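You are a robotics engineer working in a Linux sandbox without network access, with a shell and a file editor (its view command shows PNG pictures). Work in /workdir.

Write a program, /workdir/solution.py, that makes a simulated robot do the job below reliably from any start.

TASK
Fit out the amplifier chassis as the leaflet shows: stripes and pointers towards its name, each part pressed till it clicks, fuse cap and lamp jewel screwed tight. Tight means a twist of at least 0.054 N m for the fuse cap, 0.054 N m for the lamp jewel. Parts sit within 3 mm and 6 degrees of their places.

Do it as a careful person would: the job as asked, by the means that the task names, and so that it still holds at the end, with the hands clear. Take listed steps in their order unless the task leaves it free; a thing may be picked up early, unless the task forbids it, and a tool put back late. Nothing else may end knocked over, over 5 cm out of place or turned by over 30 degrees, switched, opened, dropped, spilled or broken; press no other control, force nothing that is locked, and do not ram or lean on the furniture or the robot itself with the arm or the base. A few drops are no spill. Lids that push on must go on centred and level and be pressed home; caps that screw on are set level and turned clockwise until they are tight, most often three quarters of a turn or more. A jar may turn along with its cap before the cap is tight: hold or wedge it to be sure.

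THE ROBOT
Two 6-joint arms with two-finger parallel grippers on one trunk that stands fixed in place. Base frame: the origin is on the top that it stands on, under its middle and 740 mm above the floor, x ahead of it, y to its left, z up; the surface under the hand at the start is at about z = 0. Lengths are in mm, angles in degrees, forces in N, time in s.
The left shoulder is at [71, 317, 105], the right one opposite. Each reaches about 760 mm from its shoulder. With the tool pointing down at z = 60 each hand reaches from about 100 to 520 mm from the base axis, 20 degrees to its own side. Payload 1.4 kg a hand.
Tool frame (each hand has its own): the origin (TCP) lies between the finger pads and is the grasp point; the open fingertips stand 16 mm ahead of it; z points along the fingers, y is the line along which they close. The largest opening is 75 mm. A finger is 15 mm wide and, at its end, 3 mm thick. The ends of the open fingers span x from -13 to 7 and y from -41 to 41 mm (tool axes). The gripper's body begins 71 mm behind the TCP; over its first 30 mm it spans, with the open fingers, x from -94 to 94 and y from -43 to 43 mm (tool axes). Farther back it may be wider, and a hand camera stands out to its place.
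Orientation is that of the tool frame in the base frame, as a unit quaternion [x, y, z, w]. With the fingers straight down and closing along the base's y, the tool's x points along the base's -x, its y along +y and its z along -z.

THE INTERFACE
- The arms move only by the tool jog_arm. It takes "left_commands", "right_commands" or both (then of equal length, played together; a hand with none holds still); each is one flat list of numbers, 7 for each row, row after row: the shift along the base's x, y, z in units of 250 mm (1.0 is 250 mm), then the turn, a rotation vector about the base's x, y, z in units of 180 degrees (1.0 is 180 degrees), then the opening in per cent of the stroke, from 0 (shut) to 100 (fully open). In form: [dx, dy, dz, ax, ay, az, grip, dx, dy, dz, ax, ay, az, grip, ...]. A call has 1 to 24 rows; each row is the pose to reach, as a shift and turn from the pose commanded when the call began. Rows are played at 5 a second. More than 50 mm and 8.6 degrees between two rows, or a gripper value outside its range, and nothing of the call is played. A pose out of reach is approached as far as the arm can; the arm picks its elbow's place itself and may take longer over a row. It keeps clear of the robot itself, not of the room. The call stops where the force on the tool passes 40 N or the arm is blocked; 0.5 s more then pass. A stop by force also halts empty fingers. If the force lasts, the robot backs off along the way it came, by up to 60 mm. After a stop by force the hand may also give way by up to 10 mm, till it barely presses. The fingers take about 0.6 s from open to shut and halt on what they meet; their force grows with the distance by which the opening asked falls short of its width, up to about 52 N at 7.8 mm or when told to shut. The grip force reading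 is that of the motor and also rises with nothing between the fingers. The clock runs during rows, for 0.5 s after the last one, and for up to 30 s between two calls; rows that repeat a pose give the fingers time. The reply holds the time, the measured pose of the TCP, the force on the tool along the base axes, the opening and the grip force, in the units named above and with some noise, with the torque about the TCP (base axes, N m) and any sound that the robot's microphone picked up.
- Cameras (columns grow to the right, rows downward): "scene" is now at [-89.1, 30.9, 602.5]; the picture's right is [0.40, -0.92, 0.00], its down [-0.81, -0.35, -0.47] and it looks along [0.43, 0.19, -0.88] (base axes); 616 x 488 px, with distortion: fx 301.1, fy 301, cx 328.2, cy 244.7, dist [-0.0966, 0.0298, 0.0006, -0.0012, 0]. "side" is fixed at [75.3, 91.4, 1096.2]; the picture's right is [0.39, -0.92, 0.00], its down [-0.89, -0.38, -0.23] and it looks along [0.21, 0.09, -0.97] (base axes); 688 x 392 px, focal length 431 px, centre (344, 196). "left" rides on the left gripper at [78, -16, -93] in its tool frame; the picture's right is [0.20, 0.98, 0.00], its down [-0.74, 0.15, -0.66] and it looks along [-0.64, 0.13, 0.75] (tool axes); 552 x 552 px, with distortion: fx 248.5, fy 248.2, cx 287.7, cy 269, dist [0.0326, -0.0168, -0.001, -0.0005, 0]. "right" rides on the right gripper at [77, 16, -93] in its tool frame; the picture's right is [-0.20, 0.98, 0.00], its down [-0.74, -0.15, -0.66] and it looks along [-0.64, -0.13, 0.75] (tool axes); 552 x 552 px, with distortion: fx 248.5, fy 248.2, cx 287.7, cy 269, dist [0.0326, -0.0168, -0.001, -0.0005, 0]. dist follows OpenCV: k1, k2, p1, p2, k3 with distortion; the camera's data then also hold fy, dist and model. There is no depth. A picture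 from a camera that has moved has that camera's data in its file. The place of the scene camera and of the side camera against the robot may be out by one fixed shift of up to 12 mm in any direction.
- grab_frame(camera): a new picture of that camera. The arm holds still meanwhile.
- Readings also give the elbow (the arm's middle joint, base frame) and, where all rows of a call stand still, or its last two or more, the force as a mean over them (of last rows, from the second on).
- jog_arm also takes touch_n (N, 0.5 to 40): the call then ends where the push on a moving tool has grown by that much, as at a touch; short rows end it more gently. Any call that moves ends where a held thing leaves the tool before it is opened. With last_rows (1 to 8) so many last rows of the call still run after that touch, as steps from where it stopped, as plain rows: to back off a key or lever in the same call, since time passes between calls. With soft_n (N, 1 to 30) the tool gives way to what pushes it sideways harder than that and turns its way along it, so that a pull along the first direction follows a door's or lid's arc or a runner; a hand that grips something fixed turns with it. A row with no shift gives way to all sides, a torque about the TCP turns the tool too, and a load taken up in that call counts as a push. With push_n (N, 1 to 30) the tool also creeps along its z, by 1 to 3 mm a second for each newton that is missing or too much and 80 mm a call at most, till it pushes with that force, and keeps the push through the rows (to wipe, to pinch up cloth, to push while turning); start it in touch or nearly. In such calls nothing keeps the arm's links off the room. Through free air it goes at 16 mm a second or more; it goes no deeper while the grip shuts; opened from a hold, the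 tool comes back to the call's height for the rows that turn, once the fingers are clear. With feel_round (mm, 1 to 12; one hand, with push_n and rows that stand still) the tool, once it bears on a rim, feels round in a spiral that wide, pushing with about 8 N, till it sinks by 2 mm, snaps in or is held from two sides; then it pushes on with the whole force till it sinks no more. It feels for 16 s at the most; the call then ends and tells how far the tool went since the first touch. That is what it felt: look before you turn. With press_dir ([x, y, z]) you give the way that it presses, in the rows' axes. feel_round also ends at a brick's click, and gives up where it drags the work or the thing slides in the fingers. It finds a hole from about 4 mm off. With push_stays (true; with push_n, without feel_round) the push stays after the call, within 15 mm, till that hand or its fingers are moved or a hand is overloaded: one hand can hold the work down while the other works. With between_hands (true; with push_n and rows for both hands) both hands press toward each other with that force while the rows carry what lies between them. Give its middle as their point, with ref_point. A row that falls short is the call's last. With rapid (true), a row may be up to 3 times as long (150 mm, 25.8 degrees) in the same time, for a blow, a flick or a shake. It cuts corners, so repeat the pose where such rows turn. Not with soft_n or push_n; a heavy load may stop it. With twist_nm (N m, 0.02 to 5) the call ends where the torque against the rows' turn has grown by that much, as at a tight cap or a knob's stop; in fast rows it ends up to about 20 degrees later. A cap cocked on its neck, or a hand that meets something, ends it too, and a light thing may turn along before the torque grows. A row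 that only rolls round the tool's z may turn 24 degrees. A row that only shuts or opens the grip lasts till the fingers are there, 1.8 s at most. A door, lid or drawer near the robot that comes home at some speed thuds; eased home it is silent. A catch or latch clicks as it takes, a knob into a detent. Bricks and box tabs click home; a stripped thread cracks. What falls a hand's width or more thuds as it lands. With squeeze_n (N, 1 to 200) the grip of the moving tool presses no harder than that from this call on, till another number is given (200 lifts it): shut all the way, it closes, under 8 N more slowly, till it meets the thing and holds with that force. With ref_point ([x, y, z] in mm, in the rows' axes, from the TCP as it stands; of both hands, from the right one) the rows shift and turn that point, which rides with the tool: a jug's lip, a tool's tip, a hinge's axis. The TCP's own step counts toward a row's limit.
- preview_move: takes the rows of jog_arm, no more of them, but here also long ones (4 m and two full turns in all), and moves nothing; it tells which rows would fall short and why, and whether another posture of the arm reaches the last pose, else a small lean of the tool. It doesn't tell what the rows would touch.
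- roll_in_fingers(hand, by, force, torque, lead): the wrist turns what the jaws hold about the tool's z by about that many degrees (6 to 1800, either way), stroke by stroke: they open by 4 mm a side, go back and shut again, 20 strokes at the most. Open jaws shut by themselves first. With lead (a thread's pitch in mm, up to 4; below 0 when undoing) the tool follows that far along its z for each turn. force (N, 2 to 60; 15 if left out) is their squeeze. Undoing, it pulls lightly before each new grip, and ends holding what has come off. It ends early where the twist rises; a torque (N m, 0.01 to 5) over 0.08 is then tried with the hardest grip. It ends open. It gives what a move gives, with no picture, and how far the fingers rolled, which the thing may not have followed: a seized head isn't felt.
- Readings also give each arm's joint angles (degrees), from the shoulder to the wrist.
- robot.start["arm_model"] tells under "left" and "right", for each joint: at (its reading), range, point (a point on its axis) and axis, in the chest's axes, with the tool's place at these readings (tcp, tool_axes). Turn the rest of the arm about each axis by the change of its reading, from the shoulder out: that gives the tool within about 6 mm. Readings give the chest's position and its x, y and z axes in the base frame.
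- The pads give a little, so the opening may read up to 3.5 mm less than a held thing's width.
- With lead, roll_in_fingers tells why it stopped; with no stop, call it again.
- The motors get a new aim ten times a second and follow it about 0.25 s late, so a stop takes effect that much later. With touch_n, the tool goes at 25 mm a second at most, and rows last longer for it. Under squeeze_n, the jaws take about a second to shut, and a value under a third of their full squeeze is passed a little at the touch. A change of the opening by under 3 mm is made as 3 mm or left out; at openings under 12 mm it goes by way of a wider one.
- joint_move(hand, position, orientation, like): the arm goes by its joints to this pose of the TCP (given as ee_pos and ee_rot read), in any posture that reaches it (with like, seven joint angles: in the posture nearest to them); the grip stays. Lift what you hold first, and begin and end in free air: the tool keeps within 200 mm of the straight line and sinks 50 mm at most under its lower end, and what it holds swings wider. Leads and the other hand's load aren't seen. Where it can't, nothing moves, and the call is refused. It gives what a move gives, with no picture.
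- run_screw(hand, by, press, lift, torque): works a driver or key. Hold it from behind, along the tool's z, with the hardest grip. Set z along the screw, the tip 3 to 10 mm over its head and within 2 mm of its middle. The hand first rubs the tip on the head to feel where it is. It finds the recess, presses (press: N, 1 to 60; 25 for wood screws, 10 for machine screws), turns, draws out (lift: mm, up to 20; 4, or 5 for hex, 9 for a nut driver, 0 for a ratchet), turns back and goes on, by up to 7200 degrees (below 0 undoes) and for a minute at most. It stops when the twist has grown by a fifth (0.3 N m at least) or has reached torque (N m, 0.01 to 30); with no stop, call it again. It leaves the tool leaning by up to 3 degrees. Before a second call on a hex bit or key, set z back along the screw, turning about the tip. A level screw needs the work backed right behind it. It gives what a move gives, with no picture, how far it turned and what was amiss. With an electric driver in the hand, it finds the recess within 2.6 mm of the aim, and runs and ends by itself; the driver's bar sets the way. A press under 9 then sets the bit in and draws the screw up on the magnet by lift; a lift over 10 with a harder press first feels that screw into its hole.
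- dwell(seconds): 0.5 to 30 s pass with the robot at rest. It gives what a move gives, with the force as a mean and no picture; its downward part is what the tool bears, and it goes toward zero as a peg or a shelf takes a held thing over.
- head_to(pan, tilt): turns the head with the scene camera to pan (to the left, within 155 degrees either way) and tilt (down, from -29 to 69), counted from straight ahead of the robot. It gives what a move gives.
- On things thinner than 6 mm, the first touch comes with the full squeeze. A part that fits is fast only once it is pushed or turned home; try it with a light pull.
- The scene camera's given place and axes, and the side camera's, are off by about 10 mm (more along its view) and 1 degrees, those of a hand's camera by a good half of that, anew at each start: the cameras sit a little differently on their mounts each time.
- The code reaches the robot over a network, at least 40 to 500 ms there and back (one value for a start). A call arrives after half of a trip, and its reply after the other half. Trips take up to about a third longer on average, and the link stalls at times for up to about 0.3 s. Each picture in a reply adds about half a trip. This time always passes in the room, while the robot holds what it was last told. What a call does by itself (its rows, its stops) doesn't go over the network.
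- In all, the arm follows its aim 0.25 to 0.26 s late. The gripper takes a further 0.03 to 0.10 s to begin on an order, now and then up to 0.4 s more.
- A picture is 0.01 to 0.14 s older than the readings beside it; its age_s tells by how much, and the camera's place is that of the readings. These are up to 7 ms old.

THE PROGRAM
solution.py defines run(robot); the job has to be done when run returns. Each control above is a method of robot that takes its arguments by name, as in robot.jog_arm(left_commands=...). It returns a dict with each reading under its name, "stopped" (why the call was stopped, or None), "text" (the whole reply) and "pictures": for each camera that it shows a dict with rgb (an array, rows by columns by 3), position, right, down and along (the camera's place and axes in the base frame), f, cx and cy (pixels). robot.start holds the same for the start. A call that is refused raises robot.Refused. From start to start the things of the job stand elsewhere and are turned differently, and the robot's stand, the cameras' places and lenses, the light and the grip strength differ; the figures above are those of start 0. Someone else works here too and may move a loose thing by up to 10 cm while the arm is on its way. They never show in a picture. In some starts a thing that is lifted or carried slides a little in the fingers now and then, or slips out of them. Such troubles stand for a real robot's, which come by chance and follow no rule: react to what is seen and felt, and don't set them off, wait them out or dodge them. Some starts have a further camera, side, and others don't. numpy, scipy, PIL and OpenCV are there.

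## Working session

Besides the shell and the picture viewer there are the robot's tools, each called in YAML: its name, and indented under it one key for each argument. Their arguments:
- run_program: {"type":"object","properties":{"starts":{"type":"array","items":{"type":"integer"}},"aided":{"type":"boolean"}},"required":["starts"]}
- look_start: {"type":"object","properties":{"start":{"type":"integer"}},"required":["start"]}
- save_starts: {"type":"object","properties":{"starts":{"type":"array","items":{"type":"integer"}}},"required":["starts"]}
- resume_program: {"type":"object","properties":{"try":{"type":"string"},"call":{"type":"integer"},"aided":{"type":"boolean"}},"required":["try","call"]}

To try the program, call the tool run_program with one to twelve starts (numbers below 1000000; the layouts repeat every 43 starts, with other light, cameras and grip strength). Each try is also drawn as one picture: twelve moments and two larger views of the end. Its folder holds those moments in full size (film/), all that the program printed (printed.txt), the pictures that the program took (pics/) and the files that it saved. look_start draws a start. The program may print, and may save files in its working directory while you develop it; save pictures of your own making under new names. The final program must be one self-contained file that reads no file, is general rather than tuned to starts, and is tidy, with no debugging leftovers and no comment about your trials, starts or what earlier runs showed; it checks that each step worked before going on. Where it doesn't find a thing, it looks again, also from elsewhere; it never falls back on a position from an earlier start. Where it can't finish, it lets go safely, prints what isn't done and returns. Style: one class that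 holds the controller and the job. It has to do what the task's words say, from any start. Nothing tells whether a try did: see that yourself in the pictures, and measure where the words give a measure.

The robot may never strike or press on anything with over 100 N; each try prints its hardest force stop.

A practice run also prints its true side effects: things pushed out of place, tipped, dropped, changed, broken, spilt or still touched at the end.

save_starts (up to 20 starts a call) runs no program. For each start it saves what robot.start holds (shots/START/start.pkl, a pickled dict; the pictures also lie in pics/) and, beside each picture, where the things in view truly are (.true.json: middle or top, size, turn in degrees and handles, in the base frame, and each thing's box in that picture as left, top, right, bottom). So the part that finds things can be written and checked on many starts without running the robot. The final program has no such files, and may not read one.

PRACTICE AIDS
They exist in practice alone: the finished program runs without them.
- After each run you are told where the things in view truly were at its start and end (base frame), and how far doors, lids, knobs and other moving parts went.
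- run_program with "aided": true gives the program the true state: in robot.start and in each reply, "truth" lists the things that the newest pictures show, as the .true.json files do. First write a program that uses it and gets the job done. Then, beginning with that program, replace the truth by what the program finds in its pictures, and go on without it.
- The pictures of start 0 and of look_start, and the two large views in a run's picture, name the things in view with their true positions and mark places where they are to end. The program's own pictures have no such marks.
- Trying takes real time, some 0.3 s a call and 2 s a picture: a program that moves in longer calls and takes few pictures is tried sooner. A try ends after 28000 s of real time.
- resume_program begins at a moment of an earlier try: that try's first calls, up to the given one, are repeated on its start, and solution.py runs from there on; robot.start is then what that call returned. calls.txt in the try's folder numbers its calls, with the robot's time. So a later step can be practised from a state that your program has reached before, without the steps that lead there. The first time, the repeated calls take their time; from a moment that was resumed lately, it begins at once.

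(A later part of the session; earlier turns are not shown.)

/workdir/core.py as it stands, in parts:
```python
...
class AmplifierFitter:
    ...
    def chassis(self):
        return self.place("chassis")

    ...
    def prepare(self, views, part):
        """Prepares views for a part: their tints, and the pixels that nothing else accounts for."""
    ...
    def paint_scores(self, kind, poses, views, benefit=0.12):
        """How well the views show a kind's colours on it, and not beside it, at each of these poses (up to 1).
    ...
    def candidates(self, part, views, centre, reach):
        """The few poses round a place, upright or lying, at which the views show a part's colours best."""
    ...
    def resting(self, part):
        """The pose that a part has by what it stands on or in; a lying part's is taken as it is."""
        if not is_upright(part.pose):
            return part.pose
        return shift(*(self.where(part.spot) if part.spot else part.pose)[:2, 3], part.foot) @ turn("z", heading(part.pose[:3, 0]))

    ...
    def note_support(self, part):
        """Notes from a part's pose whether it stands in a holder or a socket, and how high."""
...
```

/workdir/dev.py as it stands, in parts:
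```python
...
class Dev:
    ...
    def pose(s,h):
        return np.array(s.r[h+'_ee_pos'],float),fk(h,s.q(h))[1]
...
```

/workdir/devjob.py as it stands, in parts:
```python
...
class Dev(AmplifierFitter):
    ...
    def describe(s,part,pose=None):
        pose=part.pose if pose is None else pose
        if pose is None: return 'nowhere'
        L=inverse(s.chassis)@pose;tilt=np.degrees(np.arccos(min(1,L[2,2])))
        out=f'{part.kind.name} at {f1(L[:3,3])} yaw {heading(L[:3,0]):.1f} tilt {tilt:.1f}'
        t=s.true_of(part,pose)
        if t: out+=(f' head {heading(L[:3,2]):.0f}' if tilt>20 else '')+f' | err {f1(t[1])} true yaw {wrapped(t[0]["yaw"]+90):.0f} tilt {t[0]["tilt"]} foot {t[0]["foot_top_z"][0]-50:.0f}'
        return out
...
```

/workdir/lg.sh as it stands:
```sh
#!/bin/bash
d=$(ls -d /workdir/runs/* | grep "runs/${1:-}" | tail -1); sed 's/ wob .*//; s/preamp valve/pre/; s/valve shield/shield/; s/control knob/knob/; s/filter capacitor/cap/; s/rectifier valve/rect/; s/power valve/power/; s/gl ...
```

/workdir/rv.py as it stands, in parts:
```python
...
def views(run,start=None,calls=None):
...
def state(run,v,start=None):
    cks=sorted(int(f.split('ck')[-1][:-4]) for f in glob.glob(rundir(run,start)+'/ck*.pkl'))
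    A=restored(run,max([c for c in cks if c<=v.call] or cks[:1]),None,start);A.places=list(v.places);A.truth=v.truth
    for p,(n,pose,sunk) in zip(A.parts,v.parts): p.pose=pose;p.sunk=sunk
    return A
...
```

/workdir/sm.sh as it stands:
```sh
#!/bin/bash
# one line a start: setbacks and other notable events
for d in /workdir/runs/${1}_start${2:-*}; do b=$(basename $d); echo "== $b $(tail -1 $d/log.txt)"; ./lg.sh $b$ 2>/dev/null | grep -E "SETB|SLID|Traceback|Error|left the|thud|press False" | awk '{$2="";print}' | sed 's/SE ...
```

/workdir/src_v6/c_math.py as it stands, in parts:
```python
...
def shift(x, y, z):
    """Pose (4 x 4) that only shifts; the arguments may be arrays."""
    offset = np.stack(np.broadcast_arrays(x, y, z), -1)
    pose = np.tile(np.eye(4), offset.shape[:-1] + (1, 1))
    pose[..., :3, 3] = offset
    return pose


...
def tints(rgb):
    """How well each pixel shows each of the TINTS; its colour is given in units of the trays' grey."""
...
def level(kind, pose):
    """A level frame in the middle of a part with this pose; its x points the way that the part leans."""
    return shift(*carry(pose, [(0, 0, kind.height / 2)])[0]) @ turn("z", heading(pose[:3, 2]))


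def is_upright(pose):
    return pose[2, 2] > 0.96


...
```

```bash
cd /workdir; ./sm.sh 047; W=190 ./lg.sh '047_start99$' | awk '/=== seat 7/{f=1} f' | grep -v "holder" | cut -c1-170 | head -90
```

```text
== 047_start100  969  2438s done 17 cpu 158
154  a cap stands otherwise than it seemed;

== 047_start101  861  2065s done 17 cpu 129

== 047_start102  906  2061s done 17 cpu 149
113  cap SLID [1.3 0.1 -10.4 0 -0.4 -0.1];166  power SLID [0.3 -0.3 -17.7 -0.1 -0.1 0];

== 047_start103  842  1958s done 17 cpu 110
65  cap SLID [0.6 -0.5 -22.6 -0.3 -0.2 -1.2];228  pF;

== 047_start104  926  2467s done 17 cpu 143
199  rect SLID [-0.5 -1.8 -0.6 -0.8 0.2 0];317  pF;318  a pre is pushed aside at its place;323  pre SLID [7.7 -2.6 5.2 -5.6 -16.4 0];843  a knob is not where it was;

== 047_start99 1015  1816s done 7 cpu 193
90  cap SLID [0.4 -0.4 -4.4 -0.2 -0.1 -1.3];103  a cap stands otherwise than it seemed;270  rect SLID [0.9 0.5 -4.4 0.3 -0.2 0.3];310  pre SLID [4.5 0.7 -5.4 0.1 -0.3 -3.5];322  pF;335  pF;349  pF;363  pF;376  pF;389  pF;390  a pre is pushed aside at its place;447  a pre did not stay where it was put;517  no hand can bring a pre to its place;579  a pre is not to be found;634  a pre is not to be found;689  a pre is not to be found;743  a pre is not to be found;797  a pre is not to be found;852  a pre is not to be found;907  a pre is not to be found;961  a pre is not to be found;1015  a pre is not to be found;

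 517 1185s === seat 7 pre cpu 105
 517 1185s plan pre NONE 0.2s
 517 1185s SETBACK no hand can bring a pre to its place
 517 1185s === seat 7 pre cpu 106
 517 1185s LOCATE pre [-252.9 104.8 -39.4]
 525 1199s match pre at [-405.9 -2 -31.5] yaw 78.2 tilt 85.7 head 85 | err [-333.3 15.4 -60.3] T 0 tilt 0 foot 2
 530 1220s match pre at [-405.9 -2 -31.5] yaw 78.2 tilt 85.7 head 85 | err [-333.3 15.4 -60.3] T 0 tilt 0 foot 2
 535 1237s match pre at [-405.9 -2 -31.5] yaw 78.2 tilt 85.7 head 85 | err [-333.3 15.4 -60.3] T 0 tilt 0 foot 2
 539 1246s match pre at [-405.9 -2 -31.5] yaw 78.2 tilt 85.7 head 85 | err [-333.3 15.4 -60.3] T 0 tilt 0 foot 2
 543 1253s match pre at [-405.9 -2 -31.5] yaw 78.2 tilt 85.7 head 85 | err [-333.3 15.4 -60.3] T 0 tilt 0 foot 2
 547 1261s match pre at [-405.9 -2 -31.5] yaw 78.2 tilt 85.7 head 85 | err [-333.3 15.4 -60.3] T 0 tilt 0 foot 2
 551 1269s match pre at [-405.9 -2 -31.5] yaw 78.2 tilt 85.7 head 85 | err [-333.3 15.4 -60.3] T 0 tilt 0 foot 2
 555 1276s match pre at [-405.9 -2 -31.5] yaw 78.2 tilt 85.7 head 85 | err [-333.3 15.4 -60.3] T 0 tilt 0 foot 2
 559 1284s match pre at [-405.9 -2 -31.5] yaw 78.2 tilt 85.7 head 85 | err [-333.3 15.4 -60.3] T 0 tilt 0 foot 2
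 563 1292s match pre at [-405.9 -2 -31.5] yaw 78.2 tilt 85.7 head 85 | err [-333.3 15.4 -60.3] T 0 tilt 0 foot 2
 567 1300s match pre at [-405.9 -2 -31.5] yaw 78.2 tilt 85.7 head 85 | err [-333.3 15.4 -60.3] T 0 tilt 0 foot 2
 571 1307s match pre at [-405.9 -2 -31.5] yaw 78.2 tilt 85.7 head 85 | err [-333.3 15.4 -60.3] T 0 tilt 0 foot 2
 575 1315s match pre at [-405.9 -2 -31.5] yaw 78.2 tilt 85.7 head 85 | err [-333.3 15.4 -60.3] T 0 tilt 0 foot 2
 579 1322s SETBACK a pre is not to be found
 579 1322s === seat 7 pre cpu 153
 579 1322s LOCATE pre [-253 104.8 -39.4]
 634 1385s SETBACK a pre is not to be found
 634 1385s === seat 7 pre cpu 158
 634 1385s LOCATE pre [-253 104.8 -39.4]
 689 1447s SETBACK a pre is not to be found
 689 1447s === seat 7 pre cpu 164
 689 1447s LOCATE pre [-253 104.8 -39.4]
 743 1509s SETBACK a pre is not to be found
 743 1509s === seat 7 pre cpu 169
 743 1509s LOCATE pre [-253 104.8 -39.4]
 797 1571s SETBACK a pre is not to be found
 797 1571s === seat 7 pre cpu 174
 797 1571s LOCATE pre [-253 104.8 -39.4]
 852 1633s SETBACK a pre is not to be found
 852 1633s === seat 7 pre cpu 179
 852 1633s LOCATE pre [-253 104.8 -39.4]
 907 1695s SETBACK a pre is not to be found
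 907 1695s === seat 7 pre cpu 184
 907 1695s LOCATE pre [-253 104.8 -39.4]
 961 1756s SETBACK a pre is not to be found
 961 1756s === seat 7 pre cpu 189
 961 1756s LOCATE pre [-253 104.8 -39.4]
1015 1816s SETBACK a pre is not to be found
1015 1816s exit
1015 1816s done 7 cpu 193
```

```bash
cd /workdir && W=200 ./lg.sh '047_start99$' | awk '$1>=288 && $1<=517' | grep -v "holder" | cut -c1-180; echo; W=200 ./lg.sh '047_start104$' | awk '$1>=295 && $1<=345' | grep -v "holder" | cut -c1-180
```

```text
 291 676s m True 0.47 0.41 pre at [-77 310.3 -41] yaw -12.2 | err [0.1 0.3 0] T -12 tilt 0 foot -41 known marks 0
 295 682s m True 0.60 0.45 pre at [-77.1 390.2 -41] yaw 7.8 | err [-0.1 0.2 0] T 9 tilt 0 foot -41 known marks 0
 295 682s plan pre [-76.5 230.3 -41] left cost 4.6 tilt 20 az -10 h 37 yaw 0 final 0.2s
 295 682s plan pre [-76.9 310.2 -41] left cost 4.6 tilt 20 az 0 h 37 yaw 0 final 0.2s
 295 682s plan pre [-77.1 390.2 -41] left cost 4.5 tilt 20 az 10 h 37 yaw 0 final 0.2s
 295 682s PICK left pre at [-77.1 390.2 -41] yaw 7.8 | err [-0.1 0.2 0] T 9 tilt 0 foot -41
 299 693s m True 0.52 0.46 pre at [-76.9 390.4 -41] yaw 8.7 | err [0.1 0.4 0] T 9 tilt 0 foot -41 known marks 0
 303 703s m True 0.64 0.41 pre at [-77 390.6 -40.9] yaw 9 | err [0 0.6 0.1] T 9 tilt 0 foot -41 known marks 0
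 306 709s opening 19.8
 306 709s PUT [-70 18 2] yaw 0
 310 720s held pre at [-66.2 19.2 28.8] yaw -3.4 tilt 0.2 | err [4.7 1.1 -1.2] T 0 tilt 1 foot 30 sup 0.50 0.51 apart 8.1 SLID [4.5 0.7 -5.4 0.1 -0.3 -3.5] marks 11
 313 727s held pre at [-70.6 17.7 15.8] yaw 0.2 | err [4.4 0.7 -1.2] T 3 tilt 1 foot 17 sup 0.65 0.55 apart 1.7 marks 10
 315 732s lower [1.1 0 5.4] F [0 0.5 3.5]
 315 732s gap [1.1 0 5.4] F [0 0.5 3.5]
 316 734s gap [0.8 0 5.2] F [0.3 -0.1 9]
 317 736s gap [0.3 -0.2 5.4] F [-1.4 1.4 11.8]
 318 738s gap [0.4 0.2 5.4] F [-1.6 2.3 17.6]
 319 740s gap [0.1 0.5 3.2] F [-1 1.7 23.3]
 320 742s gap [-1.2 1.7 1.3] F [-1.7 2.3 25.7]
 321 744s gap [-1.3 2 0.8] F [-0.9 1.3 30.8]
 322 747s press False [1.9 0.1 5.5]
 326 754s held pre at [-70.4 19.3 15.1] yaw 0.3 | err [4.6 1.2 -1.9] T 3 tilt 1 foot 17 sup 0.71 0.59 apart 0.8 marks 10
 328 759s lower [1.3 -1.3 5] F [0.3 0.1 1.6]
 328 759s gap [1.3 -1.3 5] F [0.3 0.1 1.6]
 329 761s gap [0.8 -1.3 5.2] F [-0.3 1 6.6]
 330 763s gap [1.7 0 5.1] F [0.2 0.3 13.6]
 331 765s gap [1 -0.7 4.9] F [0 1.8 17.9]
 332 767s gap [0.6 -0.2 4.2] F [1 1 21.9]
 333 769s gap [-0.7 1.1 0.9] F [-0.3 1.3 24.8]
 334 771s gap [-0.2 1.9 0.3] F [-0.5 1.6 27.5]
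 335 774s press False [2.5 -1.1 4.7]
 340 784s held pre at [-69.3 18.3 14.9] yaw -0.1 tilt 0.2 | err [4.8 1.2 -2.1] T 2 tilt 3 foot 17 sup 0.61 0.58 apart 4.2 marks 10
 342 789s lower [0.1 -1.2 4.9] F [-0.2 -0.6 2.6]
 342 789s gap [0.1 -1.2 4.9] F [-0.2 -0.6 2.6]
 343 791s gap [0.2 -0.9 4.9] F [0.4 0.5 8.2]
 344 793s gap [0.5 -0.7 4.7] F [-0.1 0.4 14.1]
 345 795s gap [0.6 -0.4 4.8] F [-1.5 1.9 18.9]
 346 797s gap [0 -0.1 2.6] F [-0.5 1.2 21.9]
 347 799s gap [-1.4 1.4 0.4] F [-1 2.7 25.2]
 348 801s gap [-1.6 1.3 0.2] F [-1.4 2 31]
 349 804s press False [0.6 -1.8 4.8]
 354 814s held pre at [-72 17.9 15.6] yaw -0.2 | err [4 0.8 -2.4] T 2 tilt 3 foot 17 sup 0.57 0.55 apart 2.5 marks 10
 356 820s lower [1.2 -0.7 4.9] F [0.5 -0.7 2.9]
 356 820s gap [1.2 -0.7 4.9] F [0.5 -0.7 2.9]
 357 822s gap [1.1 -0.5 5] F [-0.4 -0.3 7.5]
 358 824s gap [1.2 -0.1 5.1] F [-0.3 0.2 11.7]
 359 826s gap [1 0.1 5] F [0.2 0.1 17.3]
 360 828s gap [0 0.3 3.1] F [-0.1 1.4 21.1]
 361 830s gap [-0.6 2.3 0.7] F [0.7 0.9 25.6]
 362 832s gap [-1 2.1 0.5] F [-1.3 2.7 29.5]
 363 835s press False [1.8 -0.2 4.8]
 367 842s held pre at [-70.9 19.9 14.8] yaw 0.3 | err [4 0.8 -2.2] T 2 tilt 3 foot 17 sup 0.65 0.54 apart 1 marks 10
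 369 847s lower [1.9 -1.5 4.9] F [0.7 -1 2.4]
 369 847s gap [1.9 -1.5 4.9] F [0.7 -1 2.4]
 370 849s gap [2 -0.9 4.8] F [0.9 -0.4 9.1]
 371 851s gap [1.3 -1.3 4.7] F [1.1 -0.3 12.6]
 372 853s gap [1.3 -0.8 4.7] F [-1.1 1.9 16.3]
 373 855s gap [0.9 -0.9 3] F [-0.2 1.7 20.3]
 374 857s gap [0.3 1.9 0.5] F [-0.4 0 24.1]
 375 859s gap [-0.8 1.5 0.4] F [-0.1 2.1 29.5]
 376 862s press False [2.2 -1.8 4.9]
 380 869s held pre at [-71 16.4 15.4] yaw -0.9 | err [4 1.4 -2.6] T 2 tilt 3 foot 17 sup 0.61 0.49 apart 3.2 marks 10
 382 874s lower [0 -2.2 4.4] F [-0.3 0.9 -0.1]
 382 874s gap [0 -2.2 4.4] F [-0.3 0.9 -0.1]
 383 876s gap [0.6 -1.6 4.2] F [0.4 -0.7 8]
 384 878s gap [0.5 -1.1 4.4] F [-1 0.6 11.4]
 385 880s gap [0.5 -1 4.3] F [-0.8 0.5 16.7]
 386 882s gap [0.3 -0.5 2.2] F [-1.1 0.1 21.4]
 387 884s gap [-1.1 0.7 0] F [-0.3 0.2 24.8]
 388 886s gap [4.5 1.9 -4.2] F [0.6 1.9 24.7]
 389 889s press False [7.6 0.5 -0.2]
 390 891s SETBACK a pre is pushed aside at its place
 390 891s === seat 5 pre cpu 83
 391 892s PUT [-77.2 390.1 -41] yaw 0
 394 900s held pre at [-78.3 390.6 -9.3] yaw 0.1 tilt 0.2 | err [4.8 2.5 -5.3] T 2 tilt 20 foot -6 sup 0.27 0.21 apart 18.3 marks 0
 396 909s lower [0.4 0.2 -0.1] F [-1 0 0]
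 397 910s felt -7.1
 401 919s held pre at [-76.2 391.7 -36.9] yaw 0.4 | err [5.9 2.5 -5.9] T 2 tilt 20 foot -34 sup 0.29 0.19 apart 7.4 marks 0
 403 926s lower [-1.8 0.8 4.6] F [-1.9 -1.6 6.1]
 408 940s settle [-1.4 0 0] [1 0.4 0.6] [0.3 -0.2 -0.1] q [-41.2 -0.2 121.5 47.6 81 -28.8]
 409 940s held pre at [-76.9 389.9 -37.6] yaw 0.4 | err [6.1 2.7 -5.6] T 2 tilt 20 foot -35 sup 0.30 0.22 apart 29.5 marks 0
 411 947s lower [3.9 2.3 9.4] F [-1.4 -1.5 6]
 415 954s held pre at [-73.7 390.7 -37.3] yaw 0.3 | err [5.3 2.6 -5.3] T 2 tilt 20 foot -34 sup 0.30 0.27 apart 30 marks 0
 417 961s lower [0.7 0.4 4.8] F [-0.3 -0.4 7.9]
 421 968s held pre at [-81.3 389.4 -37.4] yaw 0.4 tilt 0.2 | err [5.7 2.2 -5.4] T 2 tilt 20 foot -34 sup 0.26 0.22 apart 12.3 marks 0
 423 975s lower [-1 -1.5 4.5] F [-1.3 -0.6 7.2]
 427 982s held pre at [-77.7 393.9 -37.2] yaw 0.3 tilt 0.2 | err [5.3 1.8 -5.2] T 2 tilt 20 foot -34 sup 0.26 0.18 apart 18.4 marks 0
 429 989s lower [-2 -0.1 4.5] F [-0.5 -0.3 7.4]
 434 999s held pre at [-76.7 387.6 -38.3] yaw 0.3 | err [5.4 2.5 -5.3] T 2 tilt 20 foot -35 sup 0.28 0.26 apart 12.2 marks 0
 436 1006s lower [8.3 1.9 4.6] F [-1.1 0.2 7]
 440 1013s held pre at [-69.3 391.8 -37.4] yaw 0.1 | err [6.7 2.7 -5.4] T 2 tilt 20 foot -35 sup 0.30 0.23 apart 39.9 marks 0
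 442 1020s lower [-1 -0.8 -1] F [-1.1 0 4.4]
 447 1026s m False 0.31 0.12 pre at [-76.8 390.2 -41] yaw 0.3 | err [22.4 5.7 16] T 9 tilt 68 foot -52 marks 0
 447 1026s SETBACK a pre did not stay where it was put
 447 1026s === seat 5 pre cpu 91
 447 1026s LOCATE pre [-76.8 390.2 -41]
 455 1040s match pre at [-251.1 123.1 -39.4] yaw 59.2 tilt 90 head 90 | err [-175.3 -74.6 -27.4] T 8 tilt 0 foot -41
 463 1056s match pre at [-252.7 104.8 -39.4] yaw -98.4 tilt 90 head 90 | err [-177.7 -92.8 -27.4] T 8 tilt 0 foot -41
 463 1056s plan pre [-76.3 230.2 -41] left cost 5.9 tilt 20 az -10 h 37 yaw 0 final 0.2s
 463 1056s plan pre [-76.7 310.2 -41] left cost 6.1 tilt 30 az 20 h 37 yaw 0 final 0.2s
 463 1056s PICK left pre at [-76.3 230.2 -41] yaw 7.9 | err [0.7 0.2 0] T 8 tilt 0 foot -41
 468 1073s m True 0.71 0.41 pre at [-76.6 229.5 -41] yaw 7.6 | err [0.3 -0.5 0] T 8 tilt 0 foot -41 known marks 3
 472 1086s settle [-0.1 0.9 1.4] [1 0.3 0.3] [-0.1 0 -0.6] q [-8.6 -15.2 136.7 45.4 86 -11.4]
 473 1086s m True 0.66 0.42 pre at [-76.9 229.4 -40.9] yaw 7.4 | err [0.1 -0.5 0.1] T 8 tilt 0 foot -41 known marks 0
 476 1092s opening 19.8
 476 1092s PUT [-70 18 2] yaw 0
 480 1102s held pre at [-69.9 18.5 35.4] yaw 0.6 | err [0.1 0.5 -0.6] T 0 tilt 0 foot 36 sup 0.59 0.54 apart 2.2 marks 14
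 483 1109s held pre at [-70.8 18.5 14.7] yaw 0.1 tilt 0.2 | err [0.3 0.5 -0.3] T 0 tilt 0 foot 15 sup 0.72 0.62 apart 3.4 marks 10
 485 1115s lower [0.9 -0.8 5.9] F [0.3 -0.8 4.4]
 485 1115s gap [0.9 -0.8 5.9] F [0.3 -0.8 4.4]
 486 1117s gap [0.9 -0.6 4.9] F [0 0.3 7.7]
 487 1119s gap [1 0.2 3.6] F [-1.2 -0.3 12.6]
 488 1121s ! heard: snap
 488 1121s gap [0.7 0.3 -0.6] F [0.4 0.3 15.5]
 488 1121s gap [0.7 0.3 -0.6] F [0.4 0.3 15.5]
 489 1123s press True [0.8 -0.9 -0.3]
 491 1126s === seat 6 pre cpu 102
 491 1126s plan pre [-76.9 310.2 -41] left cost 5.3 tilt 20 az 0 h 37 yaw 0 final 0.2s
 491 1126s PICK left pre at [-76.9 310.2 -41] yaw -12.1 | err [0.1 0.2 0] T -12 tilt 0 foot -41
 495 1135s m True 0.71 0.55 pre at [-76.7 309.5 -41] yaw -12.3 | err [0.3 -0.5 0] T -12 tilt 0 foot -41 known marks 0
 499 1148s settle [-0.3 -1.1 -0.2] [-1 -0.5 -0.4] [0.3 -0.3 0.1] q [-27.9 -7.7 130.4 48.2 77.4 -39.5]
 500 1148s m True 0.70 0.32 pre at [-76.9 309.7 -41] yaw -12 | err [0.1 -0.3 0] T -12 tilt 0 foot -41 known marks 0
 503 1154s opening 19.8
 503 1154s PUT [-70 70 2] yaw 0
 506 1161s held pre at [-69.5 69.4 35.5] yaw -0.3 tilt 0.3 | err [1.4 0.5 -0.5] T 1 tilt 0 foot 35 sup 0.71 0.60 apart 1.1 marks 10
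 509 1167s held pre at [-70.2 69.7 16.3] yaw 0.7 tilt 0.2 | err [0.8 -0.2 0.3] T 1 tilt 0 foot 16 sup 0.66 0.68 apart 1.9 marks 7
 511 1173s lower [1.1 -0.4 6.6] F [-0.4 -0.3 4]
 511 1173s gap [1.1 -0.4 6.6] F [-0.4 -0.3 4]
 512 1175s gap [1.2 0.1 5.5] F [0 0 7.8]
 513 1177s gap [0.8 -0.3 3.9] F [0.2 0.2 12.7]
 514 1179s ! heard: snap
 514 1179s gap [1 0.6 -0.3] F [-0.9 0.7 14.1]
 514 1179s gap [1 0.6 -0.3] F [-0.9 0.7 14.1]
 515 1181s press True [1.3 -0.3 0.3]
 517 1185s === seat 7 pre cpu 105
 517 1185s plan pre NONE 0.2s
 517 1185s SETBACK no hand can bring a pre to its place
 517 1185s === seat 7 pre cpu 106
 517 1185s LOCATE pre [-252.9 104.8 -39.4]

 295 791s m True 0.45 0.25 pre at [-77.1 230.1 -41] yaw 8.3 | err [-0.1 0.1 0] T 8 tilt 0 foot -41 known marks 5
 299 802s m True 0.71 0.48 pre at [-77.1 229.9 -41] yaw 7.9 | err [-0.1 -0.1 0] T 8 tilt 0 foot -41 known marks 2
 302 809s opening 19.8
 302 809s PUT [-70 70 2] yaw 0
 305 817s held pre at [-70.6 70.5 34.8] yaw -0.7 | err [0.4 -0.5 -0.2] T 0 tilt 0 foot 35 sup 0.69 0.57 apart 1.1 marks 10
 308 824s held pre at [-70.3 70 15.5] yaw -0.6 | err [-0.3 0.1 -0.5] T 1 tilt 0 foot 16 sup 0.71 0.59 apart 1.3 marks 9
 310 831s lower [3.8 -0.5 6.2] F [0.6 -0.6 4.1]
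 310 831s gap [3.8 -0.5 6.2] F [0.6 -0.6 4.1]
 311 833s gap [2.3 -0.2 5.6] F [0.6 -0.2 10]
 312 836s gap [2 0.6 5.3] F [-0.4 0.3 13.7]
 313 838s gap [1.3 0.2 4.6] F [0.1 0.1 18.6]
 314 840s gap [0.3 0.5 2.3] F [-0.5 -0.1 23]
 315 843s gap [-7.6 3.4 -4] F [-0.1 -0.4 22.6]
 316 845s gap [-9.3 2.9 -5.5] F [-1.8 0.9 26.3]
 317 848s press False [-6.1 2.8 -0.6]
 318 850s SETBACK a pre is pushed aside at its place
 318 850s === seat 6 pre cpu 76
 319 852s PUT [-77.3 229.9 -41] yaw 100
 323 864s held pre at [-77.8 237.5 -3.4] yaw 100.6 tilt 17.2 | err [-1 1 1.3] T 102 tilt 16 foot -8 sup 0.19 0.22 apart 13.3 SLID [7.7 -2.6 5.2 -5.6 -16.4 0] marks 0
 325 874s lower [2 1.4 7.4] F [-1.1 2.4 6.9]
 326 876s felt 0.4
 329 882s held pre at [-78.5 232.6 -28.3] yaw 99.8 | err [-0.5 0.6 0.7] T 103 tilt 1 foot -29 sup 0.43 0.31 apart 0.4 marks 0
 331 890s lower [1.4 0.8 0.4] F [-0.5 -0.8 3.6]
 336 897s m True 0.63 0.34 pre at [-79.2 230.5 -41] yaw 104.5 | err [-2.2 0.5 0] T 102 tilt 0 foot -41 known marks 0
 336 897s plan pre [-79.2 230.5 -41] left cost 5.5 tilt 10 az -20 h 38 yaw 0 final 0.2s
 336 897s plan pre [-77 310.1 -41] left cost 6.5 tilt 10 az -20 h 38 yaw 0 final 0.2s
 336 897s PICK left pre at [-79.2 230.5 -41] yaw 104.5 | err [-2.2 0.5 0] T 102 tilt 0 foot -41
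 340 906s m True 0.34 0.36 pre at [-78.5 230.7 -41] yaw 103.6 | err [-1.5 0.7 0] T 102 tilt 0 foot -41 known marks 0
 343 914s m True 0.71 0.37 pre at [-78.4 231 -41] yaw 102.9 | err [-1.4 1 0] T 102 tilt 0 foot -41 known marks 0
```

```bash
cd /workdir && cat t41.py t44.py t45.py theld.py; ls runs/047_start99/pics | grep png | awk -F_ '$1>=310 && $1<=520' | tr '\n' ' '
```

```text
from rv import *
import sys
# run name start:calls  -> crops with true outline (green) and believed (red)
name=sys.argv[2];k=make_kind(name,KINDS[name]);ims=[]
for a in sys.argv[3:]:
    st,calls=a.split(':');st=int(st)
    for v in views(int(sys.argv[1]),st,[int(c) for c in calls.split(',')]):
        t=nearest(v,name);c=carry(v.W,[t['centre']])[0]
        im,pr=vcam(v,c,k.height*0.62,n=420);im=gain(im,0.7);raw=im.copy()
        if t['tilt']<2:
            P=shift(*c)@shift(0,0,-devjob.HT[name]/2-(1 if name=='valve shield' else 0));e=carry(inverse(P),[v.pose[:3,3]])[0];p,_=body_outline(k,e);p=p[~behind_body(k,p,e)]
            dots(im,pr(carry(P,p)))
        ims.append(lab(im,f'{st} {v.call} tilt{t["tilt"]} op{v.opening}'))
grid(ims,3)
from rv import *
import os
import sys
# name run:start:calls ... -> raw crops around the true thing (+ optional outline)
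name=sys.argv[1];k=make_kind(name,KINDS[name]);ims=[]
for a in sys.argv[2:]:
    run,st,calls=a.split(':')
    for v in views(int(run),int(st),[int(c) for c in calls.split(',')]):
        t=nearest(v,name);c=carry(v.W,[t['centre']])[0]
        im,pr=vcam(v,c,max(k.height*0.75,22),n=320);im=gain(im,0.7)
        if t['tilt']<2 and os.environ.get('O'):
            P=shift(*c)@shift(0,0,-devjob.HT[name]/2-(1 if name=='valve shield' else 0));e=carry(inverse(P),[v.pose[:3,3]])[0];p,_=body_outline(k,e);p=p[~behind_body(k,p,e)]
            dots(im,pr(carry(P,p)))
        ims.append(lab(im,f'{st} {v.call} tilt{t["tilt"]} op{v.opening:.0f}'))
grid(ims,4)
# presses: lateral gap along the hand's lean by kind and tilt
import re,glob,sys,numpy as np,collections
R=collections.defaultdict(list)
for d in sorted(glob.glob('runs/*/log.txt')):
    run=int(d[5:8])
    if not int(sys.argv[1])<=run<=int(sys.argv[2]): continue
    plans=[];g=None;G=[]
    for l in open(d):
        if '=== seat' in l: plans=[]
        m=re.search(r'plan (.*?) \[(.*?)\] (\w+) cost (\S+) tilt (\S+) az (\S+) h (\S+) yaw (\S+) final',l)
        if m: plans.append(m)
        m=re.search(r'PICK (\w+) (.*?) at \[(.*?)\]',l)
        if m: g=next((p for p in plans if p[1]==m[2] and p[2]==m[3]),None);G=[]
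        m=re.search(r'lower \[',l)
        if m: G=[]
        m=re.search(r'gap \[(.*?)\] F \[(.*?)\]',l)
        if m:
            v=[float(x) for x in (m[1]+' '+m[2]).split()]
            if not G or G[-1]!=v: G.append(v)
        m=re.search(r'press (True|False)',l)
        if m and g and G:
            a=np.radians(float(g[6])+float(g[8]));G=np.array(G)
            x=G[:,0]*np.cos(a)+G[:,1]*np.sin(a);y=-G[:,0]*np.sin(a)+G[:,1]*np.cos(a)
            R[g[1]].append((float(g[5]),float(g[7]),m[1]=='True',x,y,G[:,2],G[:,5],d[5:-8],l.split()[0]));G=[]
for k,r in R.items():
    print(k,len(r),'fails',sum(not x[2] for x in r))
    for t in sorted({x[0] for x in r}):
        s=[x for x in r if x[0]==t]
        row=[]
        for i in range(5):
            v=[x[3][i] for x in s if len(x[3])>i+(x[2])]
            row.append(f'{np.mean(v):5.1f}±{np.std(v):3.1f}' if v else '    -    ')
        print(f'  tilt {t:3.0f} n {len(s):3d} fail {sum(not x[2] for x in s):2d}',*row,'ymax %.1f'%np.mean([np.abs(x[4]).max() for x in s]),'F %.0f'%np.mean([x[6][-1] for x in s]))
    if len(sys.argv)>3:
        for x in r:
            if not x[2]: print('     ',x[7],x[8],x[0],x[1],x[3].round(0),x[4].round(0),x[5].round(0))
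# benchmark: synthetic slides of upright held parts; prints how often the foot ends > 2.5 mm off
from rv import *
import sys,collections,multiprocessing as mp
V=[v for v in pickle.load(open('held.pkl','rb')) if not v.lay and (len(sys.argv)<2 or any(v.name.startswith(a) for a in sys.argv[1:]))]
by=collections.defaultdict(list)
for v in V: by[v.name].append(v)
V=[v for n in by for v in by[n][::max(1,len(by[n])//(60 if n[:3]=='pre' else 20))]]
del by
A=restored(33,87,None,1)
CASES={'none':[0]*6,'none2':[0]*6,'z4':[0,0,-4,0,0,0],'z8':[0,0,-8,0,0,0],'z16':[0,0,-16,0,0,0],'x3':[3,0,-1,0,0,0],'t8':[0,0,-1,0,8,0],'t-8':[0,0,-1,0,-8,0]}
def one(i):
    v=SimpleNamespace(**vars(V[i]));v.rgb=v.rgb.astype(np.float32);v.grey=v.rgb.mean(2);v.free=v.free.astype(np.float32);v.gradients=gradients(v.rgb)
    A.places=list(v.places);rng=np.random.default_rng(i)
    for p,(n,pose,sunk) in zip(A.parts,v.parts): p.pose=pose;p.sunk=sunk
    p=min((p for p in A.parts if p.kind.name==v.name and p.pose is not None),key=lambda p:-p.pose[2,3] if p.sunk==0 else 1e3);p.sunk=0;p.spot=None
    for q in A.parts:
        if q is not p and q.pose is not None and np.linalg.norm((q.pose-v.true)[:3,3])<8: q.pose=None
    A.held={h:None for h in HANDS};A.held[v.hand]=p;out={}
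    ih=inverse(v.tool)@v.true;ih=shift(0,-ih[1,3],0)@ih;true=v.tool@ih;local=inverse(ih)
    frame=true@shift(0,0,local[2,3])@turn('z',heading(local[:3,1])-90)
    for c,s in CASES.items():
        prior=frame@inverse(to_pose(np.add(s,rng.normal(size=6)*[.4,0,.3,0,.3,0])))@inverse(frame)@true
        p.in_hand=inverse(v.tool)@prior;p.slid=False;p.lay=False;p.turn_known=True;p.shaky=c[0]=="t"
        AmplifierFitter.measure_held(A,v.hand,v,False)
        e=(p.pose-true)[:3,3];out[c]=(np.linalg.norm(e[:2]),abs(e[2]),p.slid)
    return v.name,out
R=collections.defaultdict(list)
with mp.Pool(2) as P:
    for n,o in P.imap(one,range(len(V)),4): R[n].append(o)
for n,os in R.items():
    print(f'{n[:8]:8s} {len(os):3d}',' '.join(f"{c} {np.mean([o[c][2] for o in os])*100:3.0f}/{np.mean([o[c][0]>2.5 or o[c][1]>4.5 for o in os])*100:<3.0f}" for c in CASES))
315_left.png 319_left.png 333_left.png 337_left.png 341_left.png 345_left.png 349_left.png 357_left.png 360_left.png 374_left.png 389_left.png 403_left.png 417_left.png 430_left.png 445_left.png 453_left.png 461_left.png 467_left.png 474_left.png 480_left.png 487_left.png 493_left.png 501_left.png 505_left.png 509_left.png 513_left.png 517_left.png 
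```

```bash
cd /workdir && python3 t44.py "preamp valve" 47:99:310,313,326,394,401,440,447,451,455 2>&1 | tail -3; cat rv.py
```

```text
"""offline access to the views of a job run"""
from vis import *
import devjob,glob
from devjob import rundir,restored,f1
def views(run,start=None,calls=None):
    d=rundir(run,start);out=[]
    grabs=[int(l.split()[0]) for l in open(d+'/calls.txt') if 'grab_frame' in l]
    pics=sorted((f for f in glob.glob(d+'/pics/*.png') if int(f.split('/')[-1].split('_')[0])),key=lambda f:int(f.split('/')[-1].split('_')[0]))
    name=dict(zip(grabs[::-1],pics[::-1]))
    for w in pickle.load(open(d+'/views.pkl','rb')):
        if calls is not None and w['call'] not in calls: continue
        v=SimpleNamespace(**w);v.rgb=np.ascontiguousarray(cv2.imread(name[v.call])[...,::-1]).astype(np.float32)
        v.grey=v.rgb.mean(2);v.free=np.ones(v.grey.shape,np.float32);v.gradients=gradients(v.rgb)
        c=v.places[0][:3,3];v.W=v.places[0]@shift(-(290 if c[0]<315 else 340),-round(c[1]/50)*50,-50)
        AmplifierFitter.mask_gripper(SimpleNamespace(finger_lines=lambda h,o:AmplifierFitter.finger_lines(None,h,o)),v)
        out.append(v)
    return out
def state(run,v,start=None):
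    cks=sorted(int(f.split('ck')[-1][:-4]) for f in glob.glob(rundir(run,start)+'/ck*.pkl'))
    A=restored(run,max([c for c in cks if c<=v.call] or cks[:1]),None,start);A.places=list(v.places);A.truth=v.truth
    for p,(n,pose,sunk) in zip(A.parts,v.parts): p.pose=pose;p.sunk=sunk
    return A
def nearest(v,name):
    ts=[t for t in v.truth if t['name']==name]
    return min(ts,key=lambda t:np.linalg.norm(carry(v.W,[t['centre']])[0]-v.tool[:3,3]))
```

View /workdir/v/a.png

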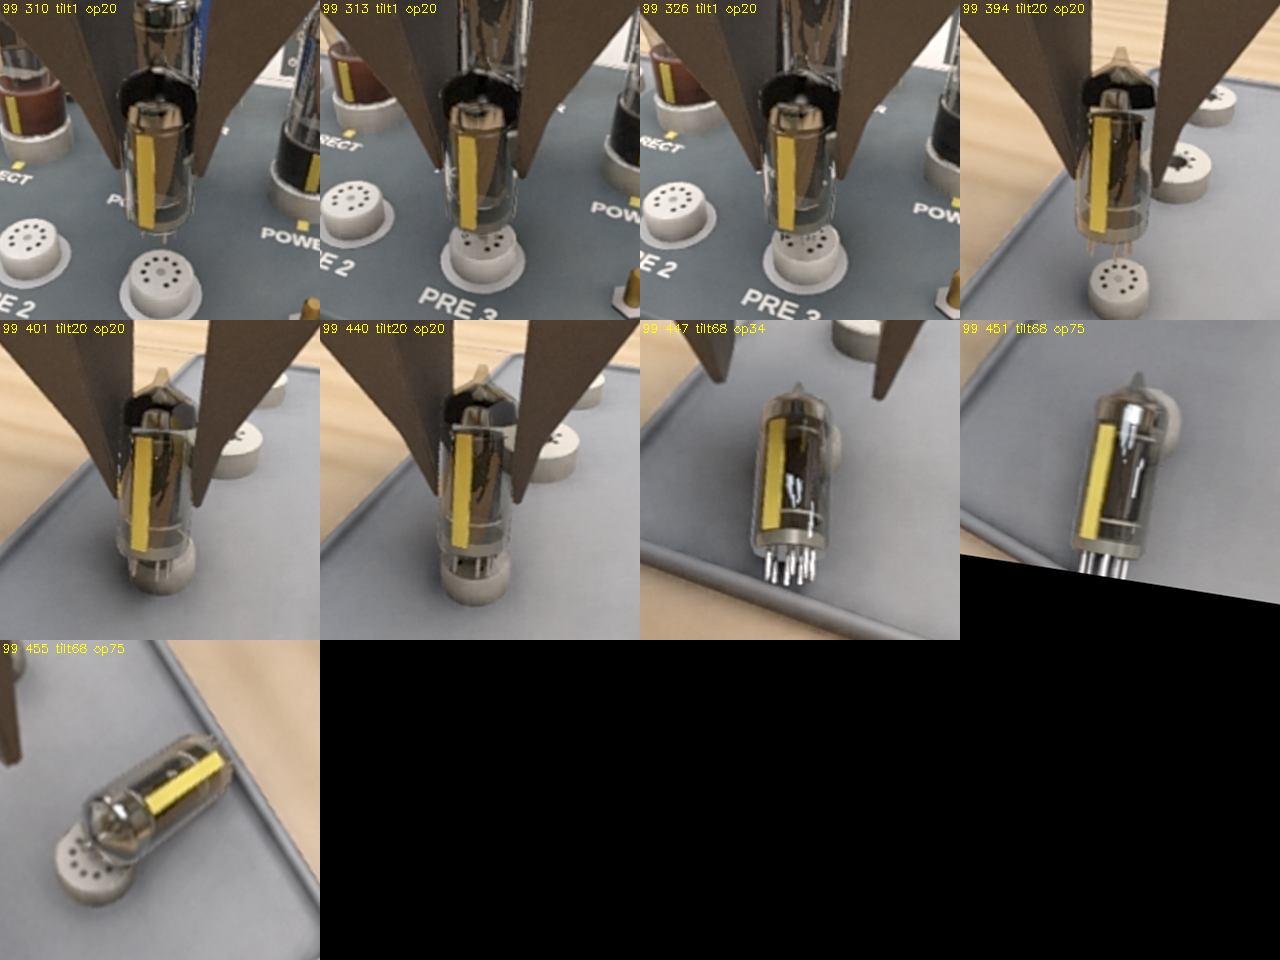

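```bash
cd /workdir && cat > t50.py <<'E'
from rv import *
import sys
run,st=47,99
V=views(run,st,[451,455]);A=state(run,V[-1],st)
p=[p for p in A.parts if p.kind.name=='preamp valve' and p.pose is None][0]
A.prepare(V,p)
last=A.chassis@shift(-76.8,390.2,-41);centre=level(p.kind,last)[:3,3]
for p.pose in (last,*A.candidates(p,V,centre,280)):
    A.note_support(p);a=A.describe(p);ps=A.paint_scores(p.kind,p.pose[None],V)[0]
    p.pose,paint,sup=(A.judge if is_upright(p.pose) else A.judge_lying)(p,A.resting(p),V)
    print(a[13:60],'%.2f'%ps,'->',A.describe(p)[13:],'%.2f %.2f'%(paint,sup))
ims=[]
for v in V:
    ims.append(np.hstack([v.rgb,np.dstack([v.tints[1]*255*v.open]*3)]))
cv2.imwrite('v/a.png',np.vstack(ims)[...,::-1].clip(0,255).astype(np.uint8))
E
python3 t50.py; sed -n '/^def tints/,/^def /p' src/c_math.py; sed -n '/^def make_kind/,/^def [a-ln-z]/p' src/c_math.py
```

```text
at [-76.8 390.2 -41.0] yaw 0.0 tilt 0.0 | err [ 0.27 -> at [-76.9 389.1 -41.0] yaw 0.0 tilt 0.0 | err [22.2 4.7 16.0] true yaw 9 tilt 68 foot -52 0.26 0.15
at [-85.2 398.8 -45.4] yaw 1.1 tilt 0.9 | err [ 0.62 -> at [-83.4 398.8 -45.0] yaw 1.1 tilt 0.0 | err [15.9 14.5 12.0] true yaw 9 tilt 68 foot -52 0.57 0.13
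at [-29.1 393.2 -43.3] yaw 1.1 tilt 1.6 | err [ 0.65 -> at [-29.7 390.6 -45.0] yaw 1.1 tilt 0.0 | err [69.4 5.3 12.0] true yaw 9 tilt 68 foot -52 0.52 0.10
at [-80.4 319.0 -45.9] yaw 1.1 tilt 1.3 | err [ 0.67 -> at [-76.0 318.9 -45.0] yaw 1.1 tilt 0.0 | err [1.2 8.9 -4.0] true yaw -12 tilt 0 foot -41 0.27 0.08
at [-253.5 117.6 -40.7] yaw 76.1 tilt 87.5 head 0.73 -> at [-254.8 116.9 -43.8] yaw 83.9 tilt 82.0 head 83 | err [-175.8 -81.3 -27.8] true yaw 8 tilt 0 foot -41 0.66 0.41
at [-27.1 172.9 -39.4] yaw -179.4 tilt 90.2 hea 0.73 -> at [-44.4 169.1 -36.0] yaw 179.9 tilt 92.0 head -3 | err [60.3 -63.6 -25.0] true yaw 8 tilt 0 foot -41 0.11 0.31
at [24.0 173.6 -39.1] yaw 1.1 tilt 90.6 head -1 0.73 -> at [12.9 165.0 -39.4] yaw 1.1 tilt 90.0 head -179 | err [59.7 -66.6 -27.4] true yaw 8 tilt 0 foot -41 0.07 0.33
def tints(rgb):
    """How well each pixel shows each of the TINTS; its colour is given in units of the trays' grey."""
    red, green, blue = cv2.split(np.log(cv2.GaussianBlur(rgb, (0, 0), 1.0) + 0.03))
    ramp = lambda value, none, full: np.clip((value - none) / (full - none), 0, 1)
    reddish, bluish = ramp(red - green, 0.35, 0.6), ramp(blue - red, 0.25, 0.5)
    plain = (1 - reddish) * (1 - bluish)
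    cream = ramp(green - blue, 0.04, 0.1) * ramp(red - green, 0.16, 0.11) * ramp(green, -0.6, -0.35)
    yellow = ramp(green - blue, 0.4, 0.7) * ramp(red - green, 0.4, 0.25)
    dark, smoky = ramp(green, -0.4, -0.85) * plain, ramp(green, -0.08, -0.35) * plain
    shades = np.log(cv2.GaussianBlur(rgb.mean(2), (0, 0), 0.6) + 0.1)
    down, right = np.gradient(shades)
    a, b, c = (cv2.GaussianBlur(square, (0, 0), 2.0) for square in (right * right, right * down, down * down))
    glinting = ramp(np.sqrt(((a + c) / 2 - np.hypot((a - c) / 2, b)).clip(0)), 0.015, 0.065)
    return np.array([dark, smoky, bluish, reddish, cream, yellow, glinting], np.float16)


def in_sight(view, points):
def make_kind(name, facts):
    kind = make_shape(facts["profile"], facts["rims"])
    vars(kind).update({"pointer": False, "clarity": 1.0, **facts}, name=name)
    kind.pointed = kind.pointer or kind.stripe is not None
    kind.dabs = paint_dabs(kind)
    styles = list(product(range(-90, 91, 10), kind.grips, [kind.depth], [kind.bare]))
    kind.grasps = ways_to_hold(kind, styles)
    styles += product([*range(-130, -40, 10), *range(50, 131, 10)], kind.side_grips, np.add(SIDE_DEPTHS, max(10 - kind.radius, 0)), [-99])
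    kind.side_grasps = ways_to_hold(kind, styles)
    radii, heights = np.transpose(kind.profile)
    kind.width = 2 * np.interp(kind.grips + kind.side_grips, heights, radii).min()
    kind.opening = 2 * kind.radius + FINGER_GAP
    kind.hand = np.vstack([gripper_points(kind.opening), finger_points(kind.width)])
    tilts = turn("y", np.arange(80, 101)) @ shift(0, 0, -kind.height / 2)
    lowest = carry(tilts, kind.cloud)[..., 2].min(1)
    kind.lying = shift(0, 0, -lowest.max()) @ tilts[lowest.argmax()]
    kind.screwed = kind.rest > 0 and not kind.push
    return kind


def make_spot(landmark, local, sunk=0.0, fixture=None, kind=None):
    """A place for a part: its pose there and how deep it sits; a spot for one kind is that kind's seat."""
    return SimpleNamespace(landmark=landmark, local=local, sunk=sunk, fixture=fixture, kind=kind,
                           final=kind is not None, done=False)


def suits(spot, part):
```

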